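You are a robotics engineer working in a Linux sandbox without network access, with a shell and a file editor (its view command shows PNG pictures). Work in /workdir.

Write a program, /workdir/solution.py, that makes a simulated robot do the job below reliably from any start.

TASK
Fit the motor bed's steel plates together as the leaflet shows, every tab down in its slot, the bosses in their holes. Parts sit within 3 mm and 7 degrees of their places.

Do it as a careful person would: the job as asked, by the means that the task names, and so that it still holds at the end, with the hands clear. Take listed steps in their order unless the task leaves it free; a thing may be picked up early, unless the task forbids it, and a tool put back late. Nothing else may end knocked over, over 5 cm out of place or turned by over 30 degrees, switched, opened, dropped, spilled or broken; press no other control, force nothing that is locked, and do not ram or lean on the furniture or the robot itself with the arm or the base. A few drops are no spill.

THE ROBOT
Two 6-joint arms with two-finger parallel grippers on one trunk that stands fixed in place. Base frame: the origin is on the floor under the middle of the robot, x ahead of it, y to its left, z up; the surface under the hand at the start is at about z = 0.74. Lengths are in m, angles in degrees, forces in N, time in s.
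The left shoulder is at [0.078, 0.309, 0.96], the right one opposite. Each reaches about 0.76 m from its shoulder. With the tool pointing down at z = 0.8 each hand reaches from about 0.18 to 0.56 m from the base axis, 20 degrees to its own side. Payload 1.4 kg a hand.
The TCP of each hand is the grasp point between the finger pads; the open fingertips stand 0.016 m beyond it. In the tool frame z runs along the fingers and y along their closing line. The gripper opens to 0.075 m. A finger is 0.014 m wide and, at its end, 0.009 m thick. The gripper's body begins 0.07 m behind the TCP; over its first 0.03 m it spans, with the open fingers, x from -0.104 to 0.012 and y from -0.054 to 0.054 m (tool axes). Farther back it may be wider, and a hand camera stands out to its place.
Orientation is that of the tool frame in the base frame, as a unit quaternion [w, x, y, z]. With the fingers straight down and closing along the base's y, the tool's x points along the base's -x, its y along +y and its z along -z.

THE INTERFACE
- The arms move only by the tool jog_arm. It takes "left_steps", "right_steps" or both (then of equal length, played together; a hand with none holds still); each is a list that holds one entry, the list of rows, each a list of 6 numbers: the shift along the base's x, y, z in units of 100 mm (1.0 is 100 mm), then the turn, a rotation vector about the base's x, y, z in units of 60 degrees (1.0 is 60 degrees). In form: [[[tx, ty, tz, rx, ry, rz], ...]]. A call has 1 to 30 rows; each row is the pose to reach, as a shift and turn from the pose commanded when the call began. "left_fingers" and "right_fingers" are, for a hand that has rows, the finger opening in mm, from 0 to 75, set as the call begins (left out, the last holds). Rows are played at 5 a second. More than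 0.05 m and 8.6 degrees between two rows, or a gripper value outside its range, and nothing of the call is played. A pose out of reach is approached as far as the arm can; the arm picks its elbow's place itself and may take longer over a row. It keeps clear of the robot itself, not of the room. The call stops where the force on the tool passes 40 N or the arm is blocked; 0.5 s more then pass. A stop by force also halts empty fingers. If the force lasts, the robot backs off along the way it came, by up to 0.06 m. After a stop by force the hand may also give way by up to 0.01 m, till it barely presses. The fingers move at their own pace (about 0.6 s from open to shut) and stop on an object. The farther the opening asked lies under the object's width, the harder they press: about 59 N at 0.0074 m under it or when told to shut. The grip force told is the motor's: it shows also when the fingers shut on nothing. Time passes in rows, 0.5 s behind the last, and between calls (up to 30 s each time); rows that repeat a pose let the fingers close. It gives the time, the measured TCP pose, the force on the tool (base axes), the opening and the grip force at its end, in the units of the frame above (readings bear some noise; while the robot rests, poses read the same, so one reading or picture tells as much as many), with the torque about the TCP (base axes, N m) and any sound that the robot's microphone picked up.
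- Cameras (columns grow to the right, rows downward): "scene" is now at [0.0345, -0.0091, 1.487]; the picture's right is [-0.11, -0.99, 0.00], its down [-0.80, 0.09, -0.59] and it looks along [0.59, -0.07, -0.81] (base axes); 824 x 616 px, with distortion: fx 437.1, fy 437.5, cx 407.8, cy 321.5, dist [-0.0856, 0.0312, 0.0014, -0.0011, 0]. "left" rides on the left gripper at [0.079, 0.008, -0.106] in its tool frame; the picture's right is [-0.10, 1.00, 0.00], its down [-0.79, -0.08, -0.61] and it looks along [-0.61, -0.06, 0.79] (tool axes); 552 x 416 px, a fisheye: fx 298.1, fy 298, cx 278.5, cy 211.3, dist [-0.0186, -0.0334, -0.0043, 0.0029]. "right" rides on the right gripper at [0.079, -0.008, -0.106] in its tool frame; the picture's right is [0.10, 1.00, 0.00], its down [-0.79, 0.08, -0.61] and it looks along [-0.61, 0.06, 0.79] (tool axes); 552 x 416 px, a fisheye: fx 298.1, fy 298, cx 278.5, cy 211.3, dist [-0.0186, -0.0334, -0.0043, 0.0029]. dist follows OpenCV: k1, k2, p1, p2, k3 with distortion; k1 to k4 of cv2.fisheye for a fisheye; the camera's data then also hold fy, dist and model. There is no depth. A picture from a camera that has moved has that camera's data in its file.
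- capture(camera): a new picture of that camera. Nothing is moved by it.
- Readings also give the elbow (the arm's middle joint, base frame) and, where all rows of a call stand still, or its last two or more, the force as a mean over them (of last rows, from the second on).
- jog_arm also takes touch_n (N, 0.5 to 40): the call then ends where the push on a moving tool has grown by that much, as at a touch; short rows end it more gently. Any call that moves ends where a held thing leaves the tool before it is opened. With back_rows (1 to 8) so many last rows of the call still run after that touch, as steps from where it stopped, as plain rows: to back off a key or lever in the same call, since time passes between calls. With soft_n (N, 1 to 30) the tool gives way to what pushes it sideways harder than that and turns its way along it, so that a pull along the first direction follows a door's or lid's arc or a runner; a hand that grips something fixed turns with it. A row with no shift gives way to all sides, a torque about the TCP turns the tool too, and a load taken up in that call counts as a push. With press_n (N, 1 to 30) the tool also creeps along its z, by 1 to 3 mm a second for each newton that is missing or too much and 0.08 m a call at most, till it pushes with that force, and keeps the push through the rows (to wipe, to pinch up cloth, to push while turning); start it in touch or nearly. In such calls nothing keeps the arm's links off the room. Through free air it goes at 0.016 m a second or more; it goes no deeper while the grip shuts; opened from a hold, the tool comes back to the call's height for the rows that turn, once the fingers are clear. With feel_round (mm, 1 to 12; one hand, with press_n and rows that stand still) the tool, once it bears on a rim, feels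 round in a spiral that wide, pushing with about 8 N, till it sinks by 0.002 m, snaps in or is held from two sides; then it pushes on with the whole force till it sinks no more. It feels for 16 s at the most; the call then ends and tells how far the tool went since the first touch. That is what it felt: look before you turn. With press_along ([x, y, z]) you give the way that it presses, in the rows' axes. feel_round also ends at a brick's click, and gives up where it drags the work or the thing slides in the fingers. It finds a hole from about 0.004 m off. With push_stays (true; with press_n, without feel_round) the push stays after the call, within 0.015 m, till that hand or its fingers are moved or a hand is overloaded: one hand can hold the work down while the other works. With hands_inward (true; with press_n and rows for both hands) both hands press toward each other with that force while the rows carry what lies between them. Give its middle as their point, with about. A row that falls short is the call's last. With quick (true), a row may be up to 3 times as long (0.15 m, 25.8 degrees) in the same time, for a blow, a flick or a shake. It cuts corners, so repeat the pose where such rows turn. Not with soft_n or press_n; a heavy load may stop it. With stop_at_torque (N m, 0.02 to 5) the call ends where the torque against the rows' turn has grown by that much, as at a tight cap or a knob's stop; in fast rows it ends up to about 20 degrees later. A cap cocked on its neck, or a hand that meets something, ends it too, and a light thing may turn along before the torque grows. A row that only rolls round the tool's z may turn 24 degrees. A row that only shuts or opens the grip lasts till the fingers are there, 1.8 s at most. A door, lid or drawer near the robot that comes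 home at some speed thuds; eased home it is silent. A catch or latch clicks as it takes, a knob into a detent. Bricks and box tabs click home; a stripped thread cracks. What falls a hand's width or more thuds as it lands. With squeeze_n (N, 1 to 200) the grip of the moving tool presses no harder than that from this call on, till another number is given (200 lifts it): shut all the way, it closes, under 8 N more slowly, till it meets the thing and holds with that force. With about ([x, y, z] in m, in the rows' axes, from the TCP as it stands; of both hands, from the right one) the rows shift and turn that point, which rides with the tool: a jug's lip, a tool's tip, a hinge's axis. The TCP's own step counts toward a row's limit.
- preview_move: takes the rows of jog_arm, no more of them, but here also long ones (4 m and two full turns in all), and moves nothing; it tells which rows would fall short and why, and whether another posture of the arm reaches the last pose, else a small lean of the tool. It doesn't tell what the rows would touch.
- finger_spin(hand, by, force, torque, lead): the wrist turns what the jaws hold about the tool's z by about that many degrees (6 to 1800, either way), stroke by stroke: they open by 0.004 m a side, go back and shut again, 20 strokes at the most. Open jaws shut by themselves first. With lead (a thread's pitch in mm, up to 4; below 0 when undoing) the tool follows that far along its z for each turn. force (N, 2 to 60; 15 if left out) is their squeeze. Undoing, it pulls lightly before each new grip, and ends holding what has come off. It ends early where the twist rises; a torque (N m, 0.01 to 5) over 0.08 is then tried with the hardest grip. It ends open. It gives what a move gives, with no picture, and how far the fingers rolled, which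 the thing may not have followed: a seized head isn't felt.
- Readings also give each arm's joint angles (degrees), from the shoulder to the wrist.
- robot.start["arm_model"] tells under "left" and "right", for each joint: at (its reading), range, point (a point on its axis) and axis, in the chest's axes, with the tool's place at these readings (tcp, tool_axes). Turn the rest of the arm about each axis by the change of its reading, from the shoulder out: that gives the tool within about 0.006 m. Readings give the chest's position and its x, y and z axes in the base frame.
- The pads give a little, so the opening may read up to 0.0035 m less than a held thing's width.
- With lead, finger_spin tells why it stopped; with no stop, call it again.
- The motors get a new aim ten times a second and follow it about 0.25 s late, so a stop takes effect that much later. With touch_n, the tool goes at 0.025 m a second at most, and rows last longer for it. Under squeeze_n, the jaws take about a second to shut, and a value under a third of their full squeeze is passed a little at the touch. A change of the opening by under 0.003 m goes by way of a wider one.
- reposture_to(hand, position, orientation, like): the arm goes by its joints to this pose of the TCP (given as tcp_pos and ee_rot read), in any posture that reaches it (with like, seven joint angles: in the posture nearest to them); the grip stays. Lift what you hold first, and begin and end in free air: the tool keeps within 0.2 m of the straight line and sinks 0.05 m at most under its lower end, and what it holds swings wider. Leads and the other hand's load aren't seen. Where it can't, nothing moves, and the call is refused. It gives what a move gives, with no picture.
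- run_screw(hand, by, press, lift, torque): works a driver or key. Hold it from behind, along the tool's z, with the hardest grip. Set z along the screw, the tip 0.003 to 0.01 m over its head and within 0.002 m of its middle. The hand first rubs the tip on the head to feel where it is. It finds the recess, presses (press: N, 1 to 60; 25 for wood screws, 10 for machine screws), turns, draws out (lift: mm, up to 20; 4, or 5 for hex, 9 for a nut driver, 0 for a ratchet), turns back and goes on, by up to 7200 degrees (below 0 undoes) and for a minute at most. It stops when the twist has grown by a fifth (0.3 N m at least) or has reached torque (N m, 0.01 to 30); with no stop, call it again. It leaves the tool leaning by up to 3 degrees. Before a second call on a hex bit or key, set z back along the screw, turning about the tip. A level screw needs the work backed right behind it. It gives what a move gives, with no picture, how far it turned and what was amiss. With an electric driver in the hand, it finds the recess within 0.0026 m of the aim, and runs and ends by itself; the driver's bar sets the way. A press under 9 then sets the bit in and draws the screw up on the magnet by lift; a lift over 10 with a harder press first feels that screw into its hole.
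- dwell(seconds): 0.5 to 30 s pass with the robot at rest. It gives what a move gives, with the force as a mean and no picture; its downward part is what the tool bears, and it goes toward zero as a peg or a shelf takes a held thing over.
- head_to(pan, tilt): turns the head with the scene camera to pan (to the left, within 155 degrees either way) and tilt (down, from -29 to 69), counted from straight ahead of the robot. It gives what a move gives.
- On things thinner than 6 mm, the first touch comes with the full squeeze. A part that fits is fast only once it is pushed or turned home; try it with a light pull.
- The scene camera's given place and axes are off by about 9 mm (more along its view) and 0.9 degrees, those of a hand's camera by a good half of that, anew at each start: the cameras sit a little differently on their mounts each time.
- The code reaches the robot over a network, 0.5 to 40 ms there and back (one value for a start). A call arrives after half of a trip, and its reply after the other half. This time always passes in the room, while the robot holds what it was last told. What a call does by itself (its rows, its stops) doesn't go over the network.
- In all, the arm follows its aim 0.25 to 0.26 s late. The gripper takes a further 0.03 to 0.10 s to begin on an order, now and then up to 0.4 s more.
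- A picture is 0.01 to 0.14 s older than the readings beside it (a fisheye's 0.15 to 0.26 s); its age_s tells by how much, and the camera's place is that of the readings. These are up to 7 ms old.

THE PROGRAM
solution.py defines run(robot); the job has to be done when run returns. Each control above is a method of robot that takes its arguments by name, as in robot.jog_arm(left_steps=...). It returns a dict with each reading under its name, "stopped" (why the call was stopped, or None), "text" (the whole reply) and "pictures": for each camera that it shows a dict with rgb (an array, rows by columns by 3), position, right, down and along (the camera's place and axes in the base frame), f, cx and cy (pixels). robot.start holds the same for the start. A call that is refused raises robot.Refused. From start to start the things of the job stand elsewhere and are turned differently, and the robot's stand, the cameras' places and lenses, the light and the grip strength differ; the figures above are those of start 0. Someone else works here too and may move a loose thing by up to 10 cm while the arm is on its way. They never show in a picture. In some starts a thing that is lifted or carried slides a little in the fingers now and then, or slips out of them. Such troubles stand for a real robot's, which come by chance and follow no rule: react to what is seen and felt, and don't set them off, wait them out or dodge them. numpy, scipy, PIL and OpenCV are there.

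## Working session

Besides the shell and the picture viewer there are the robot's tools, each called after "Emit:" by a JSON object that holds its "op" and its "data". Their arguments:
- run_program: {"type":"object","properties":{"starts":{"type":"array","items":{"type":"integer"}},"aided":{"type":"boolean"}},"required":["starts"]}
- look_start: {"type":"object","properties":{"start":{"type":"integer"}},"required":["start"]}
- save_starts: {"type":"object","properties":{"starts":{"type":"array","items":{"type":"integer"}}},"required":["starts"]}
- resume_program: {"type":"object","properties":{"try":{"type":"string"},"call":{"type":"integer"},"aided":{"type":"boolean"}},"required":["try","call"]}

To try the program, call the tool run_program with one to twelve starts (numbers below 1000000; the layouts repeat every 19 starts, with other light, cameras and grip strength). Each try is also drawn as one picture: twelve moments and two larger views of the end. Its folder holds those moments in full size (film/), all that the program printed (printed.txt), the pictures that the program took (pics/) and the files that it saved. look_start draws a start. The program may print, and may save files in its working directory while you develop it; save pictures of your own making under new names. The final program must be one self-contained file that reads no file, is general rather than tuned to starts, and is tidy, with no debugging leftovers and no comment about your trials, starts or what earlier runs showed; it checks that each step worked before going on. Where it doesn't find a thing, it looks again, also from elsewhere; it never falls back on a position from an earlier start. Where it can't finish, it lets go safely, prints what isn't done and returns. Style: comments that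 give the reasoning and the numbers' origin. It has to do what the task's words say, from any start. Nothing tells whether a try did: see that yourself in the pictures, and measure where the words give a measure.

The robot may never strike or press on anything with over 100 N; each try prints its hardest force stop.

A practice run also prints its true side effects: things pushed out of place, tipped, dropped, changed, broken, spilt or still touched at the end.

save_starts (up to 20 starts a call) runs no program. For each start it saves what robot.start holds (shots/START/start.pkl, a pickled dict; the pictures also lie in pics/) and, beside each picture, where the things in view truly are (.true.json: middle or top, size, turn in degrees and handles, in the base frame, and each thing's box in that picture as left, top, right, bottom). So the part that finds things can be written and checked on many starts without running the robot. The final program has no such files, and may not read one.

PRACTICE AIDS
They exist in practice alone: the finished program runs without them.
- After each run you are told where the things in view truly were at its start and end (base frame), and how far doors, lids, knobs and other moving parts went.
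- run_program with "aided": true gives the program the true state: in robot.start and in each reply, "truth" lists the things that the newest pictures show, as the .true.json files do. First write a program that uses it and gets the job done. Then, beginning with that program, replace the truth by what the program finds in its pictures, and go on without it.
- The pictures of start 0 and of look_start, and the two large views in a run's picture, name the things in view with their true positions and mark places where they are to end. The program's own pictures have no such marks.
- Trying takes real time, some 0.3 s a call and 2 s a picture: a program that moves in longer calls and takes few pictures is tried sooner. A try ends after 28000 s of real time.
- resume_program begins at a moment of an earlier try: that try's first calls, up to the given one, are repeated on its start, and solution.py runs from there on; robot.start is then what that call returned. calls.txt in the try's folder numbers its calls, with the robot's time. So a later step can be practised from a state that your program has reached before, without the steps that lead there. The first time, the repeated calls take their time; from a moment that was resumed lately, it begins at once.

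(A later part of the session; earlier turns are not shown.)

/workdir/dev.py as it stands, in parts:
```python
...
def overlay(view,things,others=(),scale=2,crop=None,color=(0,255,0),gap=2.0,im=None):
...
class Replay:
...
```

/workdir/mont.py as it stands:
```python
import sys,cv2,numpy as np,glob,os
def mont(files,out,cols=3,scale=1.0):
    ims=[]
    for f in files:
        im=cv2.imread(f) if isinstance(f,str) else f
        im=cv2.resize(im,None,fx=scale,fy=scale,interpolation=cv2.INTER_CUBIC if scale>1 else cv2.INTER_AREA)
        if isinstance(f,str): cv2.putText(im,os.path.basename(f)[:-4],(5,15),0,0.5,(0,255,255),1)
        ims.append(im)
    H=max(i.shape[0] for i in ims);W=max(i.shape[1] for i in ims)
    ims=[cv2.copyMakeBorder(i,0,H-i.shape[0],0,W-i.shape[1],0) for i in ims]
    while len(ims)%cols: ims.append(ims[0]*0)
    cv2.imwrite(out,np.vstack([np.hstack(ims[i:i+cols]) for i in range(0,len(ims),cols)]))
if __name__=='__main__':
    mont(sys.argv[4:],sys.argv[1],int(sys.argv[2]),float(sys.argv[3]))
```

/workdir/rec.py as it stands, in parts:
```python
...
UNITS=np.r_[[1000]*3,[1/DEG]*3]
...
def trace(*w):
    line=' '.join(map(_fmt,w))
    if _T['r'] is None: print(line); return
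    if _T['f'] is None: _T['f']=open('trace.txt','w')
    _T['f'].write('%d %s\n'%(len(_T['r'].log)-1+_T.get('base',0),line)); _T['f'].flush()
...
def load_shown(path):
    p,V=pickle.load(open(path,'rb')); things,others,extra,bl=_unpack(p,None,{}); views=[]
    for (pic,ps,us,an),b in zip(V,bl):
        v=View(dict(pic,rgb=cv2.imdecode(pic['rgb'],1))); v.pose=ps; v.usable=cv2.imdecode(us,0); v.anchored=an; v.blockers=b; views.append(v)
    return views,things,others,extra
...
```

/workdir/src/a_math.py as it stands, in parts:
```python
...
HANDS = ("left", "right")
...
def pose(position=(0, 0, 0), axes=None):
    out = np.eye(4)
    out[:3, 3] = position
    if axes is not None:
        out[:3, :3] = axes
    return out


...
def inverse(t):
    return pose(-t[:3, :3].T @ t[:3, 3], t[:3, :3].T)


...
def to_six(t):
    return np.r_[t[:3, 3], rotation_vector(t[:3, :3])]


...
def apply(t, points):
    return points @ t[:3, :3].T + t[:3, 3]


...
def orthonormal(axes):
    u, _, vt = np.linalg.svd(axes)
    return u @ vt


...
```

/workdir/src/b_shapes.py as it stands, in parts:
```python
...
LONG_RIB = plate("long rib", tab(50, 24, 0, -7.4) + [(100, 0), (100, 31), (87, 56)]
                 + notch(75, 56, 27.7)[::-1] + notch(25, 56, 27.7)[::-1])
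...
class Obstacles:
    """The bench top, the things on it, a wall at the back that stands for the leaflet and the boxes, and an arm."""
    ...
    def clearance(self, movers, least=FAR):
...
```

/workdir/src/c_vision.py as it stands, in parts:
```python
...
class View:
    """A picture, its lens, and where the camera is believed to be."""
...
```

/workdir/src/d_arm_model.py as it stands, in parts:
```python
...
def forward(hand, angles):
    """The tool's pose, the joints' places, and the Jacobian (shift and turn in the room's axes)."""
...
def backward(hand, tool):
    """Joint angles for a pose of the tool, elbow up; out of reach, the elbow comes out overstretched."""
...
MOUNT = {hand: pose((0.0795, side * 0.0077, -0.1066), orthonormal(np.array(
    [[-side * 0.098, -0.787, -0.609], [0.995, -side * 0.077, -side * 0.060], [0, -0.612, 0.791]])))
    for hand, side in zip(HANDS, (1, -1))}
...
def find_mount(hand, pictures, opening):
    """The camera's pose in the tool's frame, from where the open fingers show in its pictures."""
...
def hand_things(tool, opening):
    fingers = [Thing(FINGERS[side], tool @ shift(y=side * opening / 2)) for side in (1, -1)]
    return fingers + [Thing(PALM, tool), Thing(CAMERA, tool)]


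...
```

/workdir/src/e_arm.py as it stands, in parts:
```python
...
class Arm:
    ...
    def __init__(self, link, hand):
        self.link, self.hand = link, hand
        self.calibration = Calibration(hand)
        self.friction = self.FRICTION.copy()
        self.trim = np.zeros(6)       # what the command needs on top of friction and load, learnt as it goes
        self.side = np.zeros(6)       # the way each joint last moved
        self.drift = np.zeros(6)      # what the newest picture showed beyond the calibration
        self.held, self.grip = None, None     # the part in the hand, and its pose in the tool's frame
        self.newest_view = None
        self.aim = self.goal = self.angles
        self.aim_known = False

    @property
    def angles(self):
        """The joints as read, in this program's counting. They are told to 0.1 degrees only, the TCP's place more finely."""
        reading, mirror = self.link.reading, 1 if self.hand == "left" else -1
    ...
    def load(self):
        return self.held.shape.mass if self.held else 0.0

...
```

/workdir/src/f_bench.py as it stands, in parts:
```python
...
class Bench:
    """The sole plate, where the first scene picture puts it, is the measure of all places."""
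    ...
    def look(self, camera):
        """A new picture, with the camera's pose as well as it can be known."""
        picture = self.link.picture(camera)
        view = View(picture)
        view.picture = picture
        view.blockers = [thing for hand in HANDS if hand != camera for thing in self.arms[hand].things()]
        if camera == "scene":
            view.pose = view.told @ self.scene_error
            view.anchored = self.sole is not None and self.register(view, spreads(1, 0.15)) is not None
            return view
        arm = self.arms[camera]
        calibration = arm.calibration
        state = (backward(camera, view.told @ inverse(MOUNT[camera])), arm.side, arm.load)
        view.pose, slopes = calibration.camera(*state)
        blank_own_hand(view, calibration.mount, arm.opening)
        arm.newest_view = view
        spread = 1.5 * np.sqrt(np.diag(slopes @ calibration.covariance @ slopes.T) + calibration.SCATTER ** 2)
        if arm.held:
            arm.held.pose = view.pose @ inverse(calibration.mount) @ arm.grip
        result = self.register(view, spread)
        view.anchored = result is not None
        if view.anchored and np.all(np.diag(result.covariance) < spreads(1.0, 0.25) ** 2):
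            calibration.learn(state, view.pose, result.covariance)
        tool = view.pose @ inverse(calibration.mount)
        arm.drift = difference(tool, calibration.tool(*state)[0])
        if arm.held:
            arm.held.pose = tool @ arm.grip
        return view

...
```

```bash
cd /workdir; cut -c1-170 runs/017_start12/trace.txt | sed 's/ sd .*//'
```

```text
68 checkpoint 68 t 184.90 wall 143 cpu 2
68 PLAN long rib right -0.07 [0.00 0.00 -44.00 0.00 0.00 0.00]
70 check long rib [0.29 -0.36 0.17 -0.46 -0.33 -0.01] 0.75 259
72 take right long rib miss [-0.76 0.34 0.52 -0.18 -0.03 0.02]
74 width 4.50
75 watch (90 -50 -30 0.36) 173.51
81 held (1 1) [-0.15 -0.19 -0.81 -0.00 -0.17 -0.20] 0.67 379
81   high [-0.10 1.06 17.74 0.24 -0.09 0.25]
84   hover want [0.00 -0.41 10.12 -6.00 0.00 0.00] read [0.35 -0.55 10.61 -5.99 0.03 0.01]
86 held (1 1) [-0.08 0.06 0.86 -0.00 0.28 -0.01] 0.68 380
86   seen [-1.25 -0.67 10.50 -5.90 0.41 -0.11]
87   press [0.00 0.00 -3.50] -> [-0.71 0.05 2.30 -5.85 -0.07 -0.04]
88   press [-0.00 -0.00 -4.00] -> [0.14 0.51 -0.55 -0.09 -0.05 0.09]
90 let go, spring [0.20 -0.10 0.22 0.06 -0.10 -0.03]
93 FITTED long rib [0.33 -0.28 -0.01 -0.55 -0.08 0.10] 0.73 484
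93 checkpoint 91 t 241.40 wall 225 cpu 11
93 PLAN long rib right -0.07 [0.00 0.00 -44.00 0.00 0.00 0.00]
97 check long rib [0.08 -0.62 0.24 -1.23 -0.43 -0.08] 0.77 253
99 take right long rib miss [-0.62 1.24 0.69 -0.06 0.30 0.16]
101 width 4.70
102 watch (90 -50 -30 0.36) 170.84
108 held (1 1) [-0.06 -0.18 -0.27 -0.00 -0.01 -0.21] 0.69 378
108   high [0.54 -0.13 17.37 -0.03 -0.08 0.33]
111   hover want [0.00 -0.41 10.12 -6.00 0.00 0.00] read [0.20 -0.38 10.49 -5.89 0.10 -0.01]
113 held (1 1) [-0.17 0.20 0.46 -0.00 0.13 -0.08] 0.71 360
113   seen [-0.79 -0.13 10.27 -5.79 0.34 0.02]
114   press [0.00 0.00 -3.50] -> [-1.46 0.58 1.51 -5.69 0.16 -0.16]
115   press [-0.00 -0.00 -4.00] -> [0.41 0.88 -0.81 -0.32 -0.15 0.08]
117 let go, spring [-0.12 0.40 0.03 0.08 -0.17 0.03]
120 FITTED long rib [0.31 -0.15 -0.15 -0.41 -0.24 0.01] 0.74 465
120 checkpoint 118 t 309.10 wall 305 cpu 21
120 PLAN square middle rib left 0.08 [3.42 0.00 -45.43 0.00 -20.00 0.00]
124 check square middle rib [0.37 -0.33 -0.19 -0.14 -0.31 0.04] 0.82 187
126 take left square middle rib miss [0.24 0.07 0.25 -0.16 -0.13 0.25]
128 width 4.50
129 watch (30 -50 30 0.30) 160.86
134 held (1 1) [1.33 0.04 -1.87 -0.00 0.34 0.23] 0.67 343
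134   high [-0.65 -0.35 65.35 0.02 0.55 -0.23]
141 held (1 1) [1.09 -0.43 -0.59 0.00 0.07 -0.12] 0.68 342
141   seen [-0.70 0.62 59.26 0.09 0.13 0.21]
142   press [-0.000 -0.000 -0.000] -> [0.09 0.49 44.75 -0.01 0.06 -0.08]
143   press [-0.000 -0.000 -0.000] -> [0.21 -0.11 30.79 0.01 0.08 -0.10]
144   press [-0.000 -0.000 -0.000] -> [0.27 0.19 16.36 -0.00 -0.07 -0.11]
145   press [-0.00 -0.00 -4.00] -> [0.05 1.41 4.30 0.22 -0.20 0.14]
146   press [-0.00 -0.00 -4.00] -> [-0.99 0.87 3.91 0.25 -0.29 0.06]
147   press [-0.00 -0.00 -6.00] -> [0.29 1.91 3.79 0.41 -0.22 0.13]
148   press [-0.83 -1.44 -6.00] -> [-2.50 -0.36 3.79 0.16 -0.15 -0.27]
149   press [-1.67 -2.89 -6.00] -> [-1.81 -1.86 4.08 -0.36 -0.21 -0.67]
151   press [-2.50 -4.33 -6.00] -> [-2.23 -2.58 3.93 -0.53 -0.20 -0.84]
151   stuck
153 held (1 1) [1.10 -0.09 -0.90 -0.00 0.16 -0.09] 0.73 257
153   seen [0.17 0.29 4.58 -0.11 -0.37 -0.22]
159 held (1 1) [1.23 -0.37 -0.66 -0.00 -0.16 0.30] 0.70 343
159   high [-2.69 -1.68 64.67 -0.22 0.21 -0.44]
166 held (1 1) [1.00 -0.13 -0.79 -0.00 0.31 -0.22] 0.66 341
166   seen [0.12 -0.43 58.71 -0.02 0.38 0.26]
167   press [-0.000 -0.000 -0.000] -> [0.47 0.76 43.87 -0.05 0.03 0.25]
168   press [-0.000 -0.000 -0.000] -> [0.15 -0.43 29.14 0.10 -0.09 0.05]
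169   press [-0.000 -0.000 -0.000] -> [0.44 -1.37 26.85 0.08 -0.29 -0.16]
170   press [-0.00 -0.00 -6.00] -> [-1.20 -1.31 25.91 -0.12 0.21 -0.00]
171   press [-0.83 -1.44 -6.00] -> [-3.10 0.42 13.81 0.26 0.81 0.02]
172   press [-0.00 -0.00 -4.00] -> [0.53 1.81 3.96 0.39 -0.21 0.32]
173   press [-0.00 -0.00 -6.00] -> [-0.25 1.69 3.66 0.70 -0.27 0.00]
174   press [-0.83 -1.44 -6.00] -> [-2.24 -0.07 3.61 0.06 -0.26 -0.31]
175   press [-1.67 -2.89 -6.00] -> [-2.14 -0.74 3.49 0.11 -0.14 -0.46]
177   press [-2.50 -4.33 -6.00] -> [-2.53 -1.72 3.54 -0.15 -0.27 -0.46]
177   stuck
179 held (1 1) [1.42 -0.32 -0.59 -0.00 -0.12 -0.08] 0.72 257
179   seen [0.15 0.87 4.00 0.30 -0.59 0.03]
184 held (1 1) [1.43 -0.37 -1.02 -0.00 -0.21 0.41] 0.68 345
184   high [-3.69 -2.55 65.46 -0.42 0.18 -0.65]
191 held (1 1) [0.95 -0.24 -0.59 -0.00 0.11 0.00] 0.64 341
191   seen [-0.20 -0.31 59.08 0.03 0.14 -0.04]
192   press [-0.000 -0.000 -0.000] -> [0.74 0.12 45.48 -0.02 0.16 0.08]
193   press [-0.000 -0.000 -0.000] -> [0.06 -0.48 32.72 -0.01 0.07 -0.05]
194   press [-0.000 -0.000 -0.000] -> [0.05 0.59 18.74 0.07 -0.08 0.23]
195   press [-0.00 -0.00 -4.00] -> [-0.73 1.63 3.94 0.67 -0.06 0.28]
196   press [-0.00 -0.00 -4.00] -> [-0.96 1.56 3.87 0.70 -0.08 0.13]
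197   press [-0.00 -0.00 -6.00] -> [0.42 2.19 3.68 0.55 -0.14 0.05]
198   press [-0.83 -1.44 -6.00] -> [-2.24 0.09 3.68 0.40 0.00 -0.35]
199   press [-1.67 -2.89 -6.00] -> [-2.50 -1.04 3.62 0.23 0.08 -0.59]
201   press [-2.50 -4.33 -6.00] -> [-2.44 -1.85 3.75 -0.06 0.10 -0.42]
201   stuck
203 held (1 1) [1.42 -0.11 -1.04 -0.00 0.06 -0.25] 0.69 259
203   seen [0.18 1.18 4.14 0.37 0.05 0.29]
204 TROUBLE the square middle rib does not go in
```

View /workdir/runs/017_start12/s0085_held.jpg

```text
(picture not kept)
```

```bash
cd /workdir && python3 - <<'E'
exec(open('dev.py').read())
for s in (0,1,2,3,8,12):
    class R: start=pickle.load(open('/workdir/shots/%d/start.pkl'%s,'rb'))
    b=Bench(R); out=[]
    for h in HANDS:
        v=View(R.start['pictures'][h]); m=inverse(forward(h,b.arms[h].angles)[0])@v.told
        out+=[to_six(inverse(MOUNT[h])@m)*UNITS, to_six(inverse(m)@find_mount(h,[R.start['pictures'][h]],b.arms[h].opening))[:3]*1000]
    trace(s,*out)
E
```

```text
0 [0.27 0.63 1.21 0.09 -0.03 0.01] [-0.35 0.00 -7.25] [-0.28 0.30 -0.44 0.04 -0.09 0.08] [-1.63 -2.82 2.88]
1 [-0.21 -0.57 -0.20 0.10 -0.03 0.06] [4.30 -0.29 -3.45] [-0.19 0.20 -0.32 0.04 0.01 0.13] [1.36 -4.83 -5.52]
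2 [-0.82 0.35 0.37 -0.01 0.02 -0.03] [0.82 -1.11 -7.46] [-0.27 0.30 -0.47 -0.00 0.02 -0.07] [-2.79 2.40 5.36]
3 [-1.36 -0.63 0.09 -0.07 0.05 -0.03] [5.98 -0.07 2.88] [-0.21 0.23 -0.20 -0.01 -0.03 0.04] [2.59 0.98 -4.33]
8 [1.05 0.11 0.35 0.02 0.02 0.01] [-1.86 0.00 6.39] [-0.20 0.11 -0.14 -0.01 0.00 0.06] [1.70 5.27 -3.32]
12 [0.16 0.99 0.88 0.01 0.07 -0.04] [3.70 4.02 2.83] [-0.32 0.25 -0.33 0.08 0.05 -0.04] [0.07 -2.07 -3.27]
```

```bash
cd /workdir && python3 - <<'E'
exec(open('dev.py').read())
views,things,others,extra=load_shown('runs/017_start12/s0085_held.pkl'); tool=extra[1]; t=things[0]
H=hand_things(tool,0.0045)
for o in others:
    if o.shape is LONG_RIB:
        print([round(Obstacles([o]).clearance([h])*1000,1) for h in H], apply(inverse(tool),apply(o.pose,np.array([[.025,.0025,.056],[.025,-.0025,.056],[-.025,.0025,.056],[-.025,-.0025,.056]])))*1000)
v=views[1]; v.blockers=[]
a=overlay(v,H,(),scale=4,crop=(230,40,480,260)); 
cv2.imwrite('v/a.png',np.clip(a*1.5,0,255).astype(np.uint8))
E
```

```text
[np.float64(10.4), np.float64(10.7), 25.0, 25.0] [[-28.46  50.5    3.84]
 [-33.14  50.55   5.6 ]
 [-28.81   0.51   4.13]
 [-33.49   0.55   5.89]]
[np.float64(12.0), np.float64(11.7), 25.0, 25.0] [[ 23.75  49.94 -16.29]
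 [ 19.07  49.98 -14.52]
 [ 23.51  -0.06 -15.91]
 [ 18.84  -0.02 -14.14]]
```

View /workdir/v/a.png

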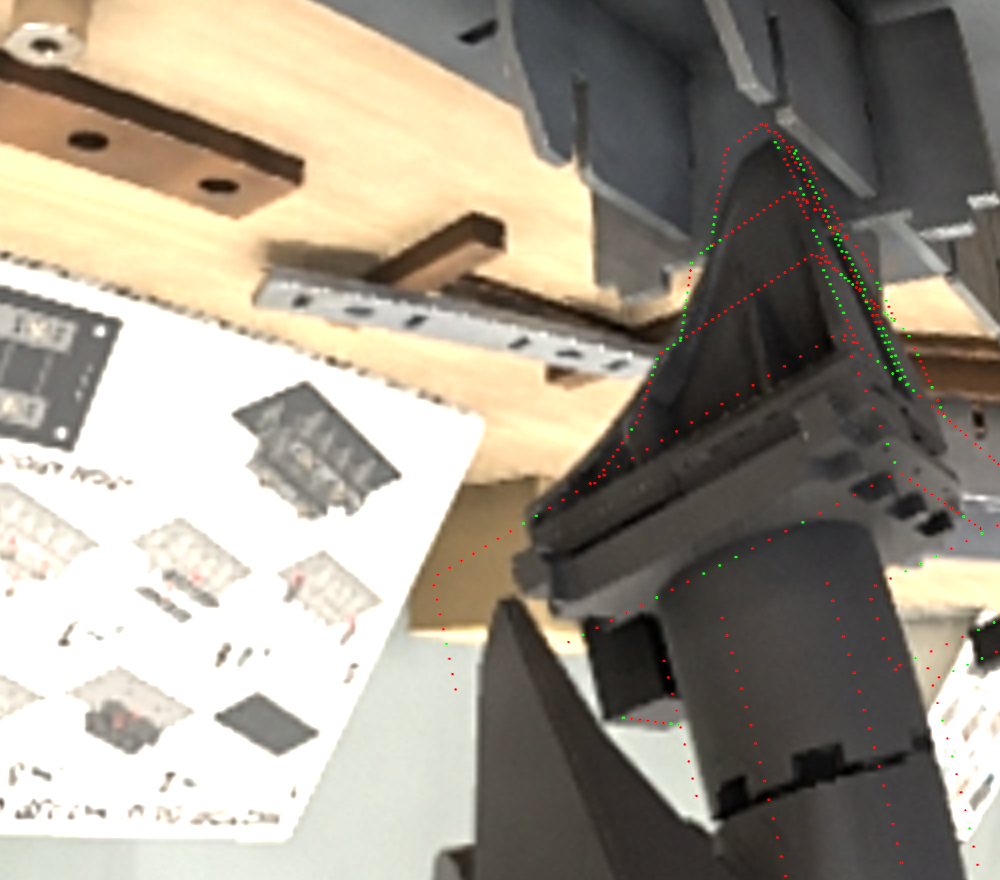

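```bash
cd /workdir && python3 - <<'E'
p='src/e_arm.py'; s=open(p).read()
s=s.replace('''        self.aim = self.goal = self.angles
        self.aim_known = False

    @property''','''        self.aim = self.goal = self.angles
        self.aim_known = False
        # A picture's told place then gives the joints' readings at that very moment.
        self.told_mount = inverse(forward(hand, self.angles)[0]) @ View(link.reading["pictures"][hand]).told

    @property''')
open(p,'w').write(s)
p='src/f_bench.py'; s=open(p).read()
s=s.replace("state = (backward(camera, view.told @ inverse(MOUNT[camera])), arm.side, arm.load)","state = (backward(camera, view.told @ inverse(arm.told_mount)), arm.side, arm.load)")
open(p,'w').write(s)
E
cat > t28.py <<'E'
exec(open('dev.py').read())
for run in ('016_start12','016_start8'):
    rr=Replay('runs/'+run); b=Bench(rr); out={h:[] for h in HANDS}
    for i,(n,kw,r) in enumerate(rr.log):
        if n=='jog_arm': b.link.reading=r
        if n=='capture' and kw['camera']!='scene':
            h=kw['camera']; p=r['pictures'][h]; told=pose(p["position"], orthonormal(np.c_[p["right"], p["down"], p["along"]]))
            out[h].append(to_six(inverse(b.arms[h].told_mount)@inverse(forward(h,b.arms[h].angles)[0])@told)*UNITS)
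    for h in HANDS: trace(run,h,to_six(inverse(MOUNT[h])@b.arms[h].told_mount)*UNITS,np.mean(out[h],0),np.std(out[h],0)); 
    print(np.array(out['left']))
E
python3 t28.py
```

```text
016_start12 left [0.16 0.99 0.88 0.01 0.07 -0.04] [0.83 -0.79 -0.01 -0.00 -0.01 0.01] [0.53 0.44 0.52 0.03 0.02 0.02]
016_start12 right [-0.32 0.25 -0.33 0.08 0.05 -0.04] [0.11 0.20 0.02 -0.08 -0.03 0.03] [0.17 0.20 0.19 0.03 0.03 0.03]
[[ 0.91 -0.36  0.07 -0.04  0.02  0.01]
 [ 1.23 -1.37 -1.05 -0.05 -0.    0.  ]
 [ 1.44 -1.4  -0.15  0.02 -0.04  0.  ]
 [ 0.95 -0.8   0.4   0.03 -0.04  0.01]
 [ 0.69 -0.72  0.4   0.02 -0.    0.05]
 [-0.08 -0.39  0.27  0.   -0.05 -0.02]
 [ 0.09 -0.18  0.57  0.01  0.01 -0.01]
 [ 1.4  -1.13 -0.57 -0.02 -0.02  0.05]]
016_start8 left [1.05 0.11 0.35 0.02 0.02 0.01] [-0.22 -0.51 -0.36 0.00 -0.06 0.04] [0.41 0.33 0.41 0.04 0.04 0.03]
016_start8 right [-0.20 0.11 -0.14 -0.01 0.00 0.06] [0.03 0.14 0.07 -0.01 -0.04 0.02] [0.18 0.10 0.13 0.03 0.04 0.04]
[[ 0.11 -0.63 -0.28  0.01 -0.02  0.05]
 [-0.54 -0.98 -0.94  0.03 -0.06  0.03]
 [ 0.02 -0.7  -0.78  0.   -0.09  0.01]
 [-0.06 -0.27 -0.32  0.04 -0.07  0.07]
 [ 0.18 -0.21  0.15  0.02 -0.14  0.05]
 [-0.64 -0.05  0.36 -0.09  0.03  0.07]
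 [ 0.14 -0.02  0.1  -0.04 -0.05  0.09]
 [ 0.08 -0.73 -0.58  0.04 -0.08  0.03]
 [-1.15 -0.62 -0.72 -0.   -0.09  0.04]
 [-0.29 -0.94 -0.55 -0.02 -0.04 -0.01]]
```

```bash
cd /workdir && sed -i 's/out\[h\].append(.*/out[h].append(difference(told@inverse(MOUNT[h]),forward(h,b.arms[h].angles)[0])*UNITS)/; s/    print(np.array.*//' t28.py && python3 t28.py
```

```text
016_start12 left [0.16 0.99 0.88 0.01 0.07 -0.04] [1.60 0.25 -0.27 0.00 0.01 0.07] [0.20 0.19 0.12 0.02 0.03 0.02]
016_start12 right [-0.32 0.25 -0.33 0.08 0.05 -0.04] [0.06 -0.13 0.57 0.02 0.02 0.02] [0.16 0.14 0.17 0.03 0.03 0.03]
016_start8 left [1.05 0.11 0.35 0.02 0.02 0.01] [0.58 0.85 -0.34 0.05 -0.00 -0.06] [0.14 0.16 0.12 0.03 0.02 0.03]
016_start8 right [-0.20 0.11 -0.14 -0.01 0.00 0.06] [0.17 -0.10 0.32 0.06 0.00 -0.08] [0.21 0.16 0.15 0.03 0.03 0.03]
```

```bash
cd /workdir && ls && wc -l src/*.py
```

```text
a2.py
build.py
dev.py
e1.py
e2.py
e3.py
e4.py
e5.py
e6.py
e7.py
lg.py
mont.py
pics
rec.py
rect.py
runs
shots
solution.py
src
start0
t1.py
t10.py
t11.py
t12.py
t13.py
t14.py
t15.py
t16.py
t17.py
t18.py
t19.py
t2.py
t20.py
t21.py
t22.py
t23.py
t24.py
t25.py
t26.py
t27.py
t28.py
t3.py
t4.py
t5.py
t6.py
t7.py
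t8.py
t9.py
v
xbase.py
xkin.py
xkin2.py
  117 src/a_math.py
  224 src/b_shapes.py
  349 src/c_vision.py
  177 src/d_arm_model.py
  165 src/e_arm.py
  190 src/f_bench.py
  168 src/g_survey.py
  138 src/h_plan.py
  110 src/i_handle.py
  148 src/j_fit.py
   51 src/k_run.py
 1837 total
```

```bash
cd /workdir && cat src/a_math.py src/b_shapes.py
```

```text
import copy
import itertools

import cv2
import numpy as np
from scipy.ndimage import distance_transform_edt

MM = 0.001
DEG = np.pi / 180
TABLE = 0.74                      # height of the bench top, from the task
HANDS = ("left", "right")
EX, EY, EZ = np.eye(3)


# --------------------------------------------------------------------------------------
# Poses are 4x4 matrices; a small change of pose is six numbers (shift, rotation vector).
# --------------------------------------------------------------------------------------

def rotation(vector):
    return cv2.Rodrigues(np.asarray(vector, float))[0]


def rotation_vector(matrix):
    skew = np.array([matrix[2, 1] - matrix[1, 2], matrix[0, 2] - matrix[2, 0], matrix[1, 0] - matrix[0, 1]]) / 2
    sine, cosine = np.linalg.norm(skew), (np.trace(matrix) - 1) / 2
    if cosine < -0.99:            # near a half turn the skew part says nothing
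        return cv2.Rodrigues(np.ascontiguousarray(matrix))[0].ravel()
    return skew * (np.arctan2(sine, cosine) / sine if sine > 1e-12 else 1.0)


def pose(position=(0, 0, 0), axes=None):
    out = np.eye(4)
    out[:3, 3] = position
    if axes is not None:
        out[:3, :3] = axes
    return out


def shift(x=0.0, y=0.0, z=0.0):
    return pose((x, y, z))


def turn(axis, degrees):
    return pose(axes=rotation(np.asarray(axis) * degrees * DEG))


def inverse(t):
    return pose(-t[:3, :3].T @ t[:3, 3], t[:3, :3].T)


def from_six(six):
    return pose(six[:3], rotation(six[3:]))


def to_six(t):
    return np.r_[t[:3, 3], rotation_vector(t[:3, :3])]


def difference(a, b):
    """Shift and turn, in the axes both are given in, that lead from pose b to pose a."""
    return np.r_[a[:3, 3] - b[:3, 3], rotation_vector(a[:3, :3] @ b[:3, :3].T)]


def moved(t, six):
    """The opposite of difference: pose t shifted, and turned about its own origin."""
    return pose(t[:3, 3] + six[:3], rotation(six[3:]) @ t[:3, :3])


def about(point, change):
    """The motion that applies `change` with `point` as its origin."""
    return pose(point) @ change @ pose(-np.asarray(point))


def apply(t, points):
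    return points @ t[:3, :3].T + t[:3, 3]


def unit(v):
    return v / np.maximum(np.linalg.norm(v, axis=-1, keepdims=True), 1e-12)


def cross(a, b):
    """np.cross without its overhead."""
    return np.stack([a[..., 1] * b[..., 2] - a[..., 2] * b[..., 1],
                     a[..., 2] * b[..., 0] - a[..., 0] * b[..., 2],
                     a[..., 0] * b[..., 1] - a[..., 1] * b[..., 0]], -1)


def angle_between(a, b):
    """In degrees."""
    return np.arccos(np.clip(np.dot(unit(a), unit(b)), -1, 1)) / DEG


def orthonormal(axes):
    u, _, vt = np.linalg.svd(axes)
    return u @ vt


def from_quaternion(q):
    w, v = q[0], np.asarray(q[1:], float)
    return rotation(unit(v) * 2 * np.arctan2(np.linalg.norm(v), w))


def to_quaternion(axes):
    v = rotation_vector(axes)
    half = np.linalg.norm(v) / 2
    return [float(np.cos(half)), *(float(c) for c in unit(v) * np.sin(half))]


def heading(v):
    return np.arctan2(v[1], v[0]) / DEG


def spreads(shift_mm, turn_deg):
    """Six standard deviations from one or three of each kind; 0 means that it cannot move that way."""
    return np.r_[np.broadcast_to(shift_mm, 3) * MM, np.broadcast_to(turn_deg, 3) * DEG]


# --------------------------------------------------------------------------------------
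# Shapes. Everything on the bench is made of prisms: an outline with holes, drawn out.
# --------------------------------------------------------------------------------------

class Prism:
    """Outline and holes in mm, drawn out from low to high along z or (for plates on edge) along y."""
    CELL = 0.5 * MM
    RIM = 0.06                    # distances to the outline are tabled this far around it

    def __init__(self, outline, low, high, holes=(), along="z"):
        self.axes = np.eye(3) if along == "z" else np.array([EX, EZ, -EY])
        self.low, self.high = low * MM, high * MM
        self.loops = [self._wound(outline, 1)] + [self._wound(hole, -1) for hole in holes]
        self.box = np.array([[*self.loops[0].min(0), self.low], [*self.loops[0].max(0), self.high]])
        self.corner = self.box[0, :2] - self.RIM
        size = np.ceil((self.box[1, :2] + self.RIM - self.corner) / self.CELL).astype(int)
        solid = np.zeros(size[::-1], np.uint8)
        cv2.fillPoly(solid, [np.round((loop - self.corner) / self.CELL * 16).astype(np.int32) for loop in self.loops],
                     1, shift=4)
        self.volume = solid.sum() * self.CELL ** 2 * (self.high - self.low)
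        self.table = ((distance_transform_edt(solid == 0) - np.maximum(distance_transform_edt(solid) - 1, 0))
                      * self.CELL).astype(np.float32)

    @staticmethod
    def _wound(loop, sense):
        """Wound so that the material lies to the left."""
        loop = np.array(loop, float) * MM
        area = np.sum(loop[:, 0] * np.roll(loop[:, 1], -1) - loop[:, 1] * np.roll(loop[:, 0], -1))
        return loop if area * sense > 0 else loop[::-1]

    def _outline_distance(self, flat):
        cell = np.rint((flat - self.corner) / self.CELL).astype(int)
        return self.table[np.clip(cell[..., 1], 0, self.table.shape[0] - 1),
                          np.clip(cell[..., 0], 0, self.table.shape[1] - 1)]

    def distance(self, points):
        """From the surface, negative inside; never told as more than about RIM sideways."""
        local = points @ self.axes.T
        side = self._outline_distance(local[..., :2])
        face = np.maximum(self.low - local[..., 2], local[..., 2] - self.high)
        return np.minimum(np.maximum(side, face), 0) + np.hypot(np.maximum(side, 0), np.maximum(face, 0))

    def hides(self, eye, points):
        """Which of the lines from the eye to the points pass through the prism."""
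        eye, rays = self.axes @ eye, (points - eye) @ self.axes.T
        rays[np.abs(rays) < 1e-9] = 1e-9
        near, far = (self.box[0] + 0.1 * MM - eye) / rays, (self.box[1] - 0.1 * MM - eye) / rays
        enter = np.maximum(np.minimum(near, far).max(1), 0)
        leave = np.minimum(np.maximum(near, far).min(1), 1)
        hidden = enter < leave
        if hidden.any():
            along = enter[hidden, None] + (leave - enter)[hidden, None] * np.linspace(0.02, 0.98, 9)
            inside = self._outline_distance(eye[:2] + along[..., None] * rays[hidden, None, :2]) < -0.2 * MM
            hidden[hidden] = inside.any(1)
        return hidden

    def edges(self):
        """Each edge as its two ends, the normals of its two faces, and whether it is a sharp one."""
        out = []
        for loop in self.loops:
            ahead = unit(np.roll(loop, -1, 0) - loop)
            outward = np.c_[ahead[:, 1], -ahead[:, 0], np.zeros(len(loop))]
            for i, (a, b) in enumerate(zip(loop, np.roll(loop, -1, 0))):
                out.append(([*a, self.high], [*b, self.high], EZ, outward[i], True))
                out.append(([*a, self.low], [*b, self.low], -EZ, outward[i], True))
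                out.append(([*a, self.low], [*a, self.high], outward[i - 1], outward[i],
                            outward[i - 1] @ outward[i] < np.cos(25 * DEG)))
        return [(*(np.array(v) @ self.axes for v in edge[:4]), edge[4]) for edge in out]


class Shape:
    """Prisms (or bare lines, in mm), with points strewn along their edges for the cameras to look for."""

    def __init__(self, name, prisms, spacing=1.0 * MM, lines=()):
        self.name, self.prisms, self.spacing = name, prisms, spacing
        edges = [edge for prism in prisms for edge in prism.edges()]
        edges += [(a * MM, b * MM, EX, -EX, True) for line in lines for a, b in zip(line, line[1:])]
        rows = []
        for number, (a, b, first, second, sharp) in enumerate(edges):
            length = np.linalg.norm(b - a)
            count = max(1, round(length / spacing))
            for t in (np.arange(count) + 0.5) / count:
                rows.append([*(a + t * (b - a)), *((b - a) / length), *first, *second, sharp, number])
        rows = np.array(rows)
        # Where two prisms meet, an edge may lie buried in the other one.
        rows = rows[self.distance(rows[:, :3] + 0.6 * MM * (rows[:, 6:9] + rows[:, 9:12])) > 0]
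        self.points, self.tangents, self.first, self.second = (rows[:, i:i + 3] for i in (0, 3, 6, 9))
        self.sharp, self.edge = rows[:, 12] > 0, rows[:, 13].astype(int)
        # Golden-ratio ranks: the points under any rank are spread evenly, so far things can be thinned out.
        order = np.lexsort((np.arange(len(rows)), np.round(self.first @ [1, 2, 3], 3) * self.sharp))
        self.rank = np.empty(len(rows))
        self.rank[order] = np.arange(len(rows)) * 0.6180339887 % 1
        self.probes = self.points[self.rank < spacing / (4 * MM)]   # enough to feel for collisions
        core = (self.points - 2.4 * MM * (self.first + self.second))[self.sharp & (self.rank < spacing / (4 * MM))]
        self.core = core[self.distance(core) < -1.8 * MM]           # well inside it
        self.box = np.array([self.points.min(0), self.points.max(0)])
        self.middle = self.box.mean(0)
        self.mass = 7850 * sum(prism.volume for prism in prisms)    # if it is of steel
        self.radius = np.linalg.norm(self.points - self.middle, axis=1).max()

    def distance(self, points):
        return np.min([np.ones(len(points))] + [prism.distance(points) for prism in self.prisms], 0)

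    def hides(self, eye, points):
        return np.any([np.zeros(len(points), bool)] + [prism.hides(eye, points) for prism in self.prisms], 0)


def rectangle(x, y, length, width):
    return [(x + a * length / 2, y + b * width / 2) for a, b in ((-1, -1), (1, -1), (1, 1), (-1, 1))]


def circle(x, y, diameter, corners=24):
    angles = np.arange(corners) * 2 * np.pi / corners
    return np.c_[x + diameter / 2 * np.cos(angles), y + diameter / 2 * np.sin(angles)]


def both_ways(*values):
    return [sign * value for value in values for sign in (-1, 1)]


def plate(name, half, holes=()):
    """A 5 mm plate on edge, from the half of its outline at x > 0; z = 0 is its shoulder on the sole plate."""
    outline = list(half) + [(-x, z) for x, z in half[::-1]]
    return Shape(name, [Prism(outline, -2.5, 2.5, holes, along="y")])


def tab(x, width, root, tip):
    """Outline of a tab, from smaller to larger x."""
    cut = tip - np.sign(tip - root)
    return [(x - width / 2, root), (x - width / 2, cut), (x - width / 2 + 1, tip),
            (x + width / 2 - 1, tip), (x + width / 2, cut), (x + width / 2, root)]


def notch(x, mouth, bottom):
    """Outline of a 6 mm notch with 2 mm lead-ins, from smaller to larger x."""
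    lead = mouth + 2 * np.sign(bottom - mouth)
    return [(x - 5, mouth), (x - 3, lead), (x - 3, bottom), (x + 3, bottom), (x + 3, lead), (x + 5, mouth)]


def stand(name, length, width, grooves):
    """A board with a pair of battens for each groove."""
    battens = [Prism(rectangle(0, y + side, length - 4, 8), 8, 26) for y in grooves for side in (-8, 8)]
    return Shape(name, [Prism(rectangle(0, 0, length, width), 0, 8)] + battens, 1.5 * MM)


# All sizes in mm, measured on close pictures of the parts.
SOLE = Shape("sole plate", [Prism(
    rectangle(0, 0, 164, 290), -8, 0,
    [rectangle(x, y, 5.8, 24.8) for x in both_ways(28) for y in both_ways(50)]
    + [rectangle(x, y, 18.8, 5.8) for x in both_ways(58) for y in both_ways(75)]
    + [rectangle(0, y, 30.8, 5.8) for y in both_ways(125)]
    + [circle(x, y, 13) for x in both_ways(62) for y in both_ways(122)])])
LONG_RIB = plate("long rib", tab(50, 24, 0, -7.4) + [(100, 0), (100, 31), (87, 56)]
                 + notch(75, 56, 27.7)[::-1] + notch(25, 56, 27.7)[::-1])
MIDDLE_RIB = plate("square middle rib", notch(28, 0, 28.3) + [(62, 0), (62, 56)] + tab(46, 16, 56, 62.5)[::-1])
END_RIB = plate("sloped end rib", notch(28, 0, 28.3) + tab(58, 18, 0, -7.4) + [(78, 0), (78, 10), (60, 56)]
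                + tab(46, 16, 56, 62.5)[::-1])
EYE = plate("lifting eye", [(15, -7.4), (15, 0), (24, 0)]
            + [(24 * np.cos(a * DEG), 32 + 24 * np.sin(a * DEG)) for a in range(0, 90, 12)], [circle(0, 33, 22.6)])
RAIL = Shape("top rail", [Prism(
    rectangle(0, 0, 186, 34), -3.5, 3.5,
    [rectangle(x, 0, 6.4, 17.2) for x in both_ways(25, 75)] + [circle(x, 0, 12.8) for x in both_ways(50)])])
BOSS = Shape("round boss", [Prism(circle(0, 0, 21.6, 32), -8, 8, [circle(0, 0, 8, 16)]),
                            Prism(circle(0, 0, 12), -14.5, -8)], 0.8 * MM)
LONG_STAND = stand("long plate stand", 224, 150, (-55, 0, 55))
SHORT_STAND = stand("short plate stand", 174, 196, both_ways(26, 78))
REST = Shape("rail rest", [Prism(rectangle(0, y, 118, 16), 0, 14) for y in both_ways(63)]
             + [Prism(rectangle(0, 0, 16, 110), 0, 5)], 1.5 * MM)
BLOCK = Shape("boss block", [Prism(rectangle(0, 0, 40, 200), 0, 12, [circle(0, y, 13.6) for y in both_ways(26, 78)])])
LEAFLET = Shape("leaflet", [Prism(rectangle(147, 0, 294, 424), -2, 0)], 3 * MM)
DECK = Shape("robot's deck and mast", [Prism(rectangle(100, 0, 100, 810), 740, 882), Prism(circle(0, 0, 110, 12), 882, 1400)], 6 * MM)
PLATES = (LONG_RIB, MIDDLE_RIB, END_RIB, EYE)
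PARTS = (*PLATES, RAIL, BOSS)


class Thing:
    """A shape at a place."""

    def __init__(self, shape, place):
        self.shape, self.pose = shape, place

    @property
    def middle(self):
        return apply(self.pose, self.shape.middle)

    @property
    def probes(self):
        return apply(self.pose, self.shape.probes)

    def nearest(self, points, limit):
        """Distance to the nearest of the points, negative if one is inside, `limit` at most."""
        local = (points - self.pose[:3, 3]) @ self.pose[:3, :3]
        local = local[np.all((local > self.shape.box[0] - limit) & (local < self.shape.box[1] + limit), 1)]
        return min(limit, self.shape.distance(local).min()) if len(local) else limit

    def overlaps(self, others):
        """Whether it lies some millimetres deep in one of the others."""
        return any(a.nearest(apply(b.pose, b.shape.core), MM) < -0.5 * MM for other in others for a, b in ((self, other), (other, self))
                   if np.linalg.norm(a.middle - b.middle) < a.shape.radius + b.shape.radius)


class Obstacles:
    """The bench top, the things on it, a wall at the back that stands for the leaflet and the boxes, and an arm."""
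    FAR = 25 * MM                 # any larger clearance is told as this
    SHYNESS = 32 * MM             # the robot refuses to bring its arms nearer to each other than about this

    def __init__(self, things, wall=np.inf, floor=TABLE, arm=()):
        self.things, self.wall, self.floor = [*things, *arm], wall, floor
        self.pads = np.r_[np.zeros(len(things)), np.full(len(arm), self.SHYNESS)]
        self.probes = [thing.probes for thing in self.things]
        self.low, self.high = (np.array([end(p, 0) for p in self.probes]).reshape(-1, 3) + sign * (self.pads[:, None] + 3 * MM)
                               for end, sign in ((np.min, -1), (np.max, 1)))

    def clearance(self, movers, least=FAR):
        for mover in movers:
            probes = mover.probes
            low, high = probes.min(0), probes.max(0)
            least = min(least, low[2] - self.floor, self.wall - high[0])
            for i in np.flatnonzero(np.all((self.low < high + least) & (self.high > low - least), 1)):
                pad = self.pads[i] * (mover.shape not in PARTS)
                limit = max(least, 0) + pad
                least = min(least, self.things[i].nearest(probes, limit) - pad, mover.nearest(self.probes[i], limit) - pad)
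        return least
```

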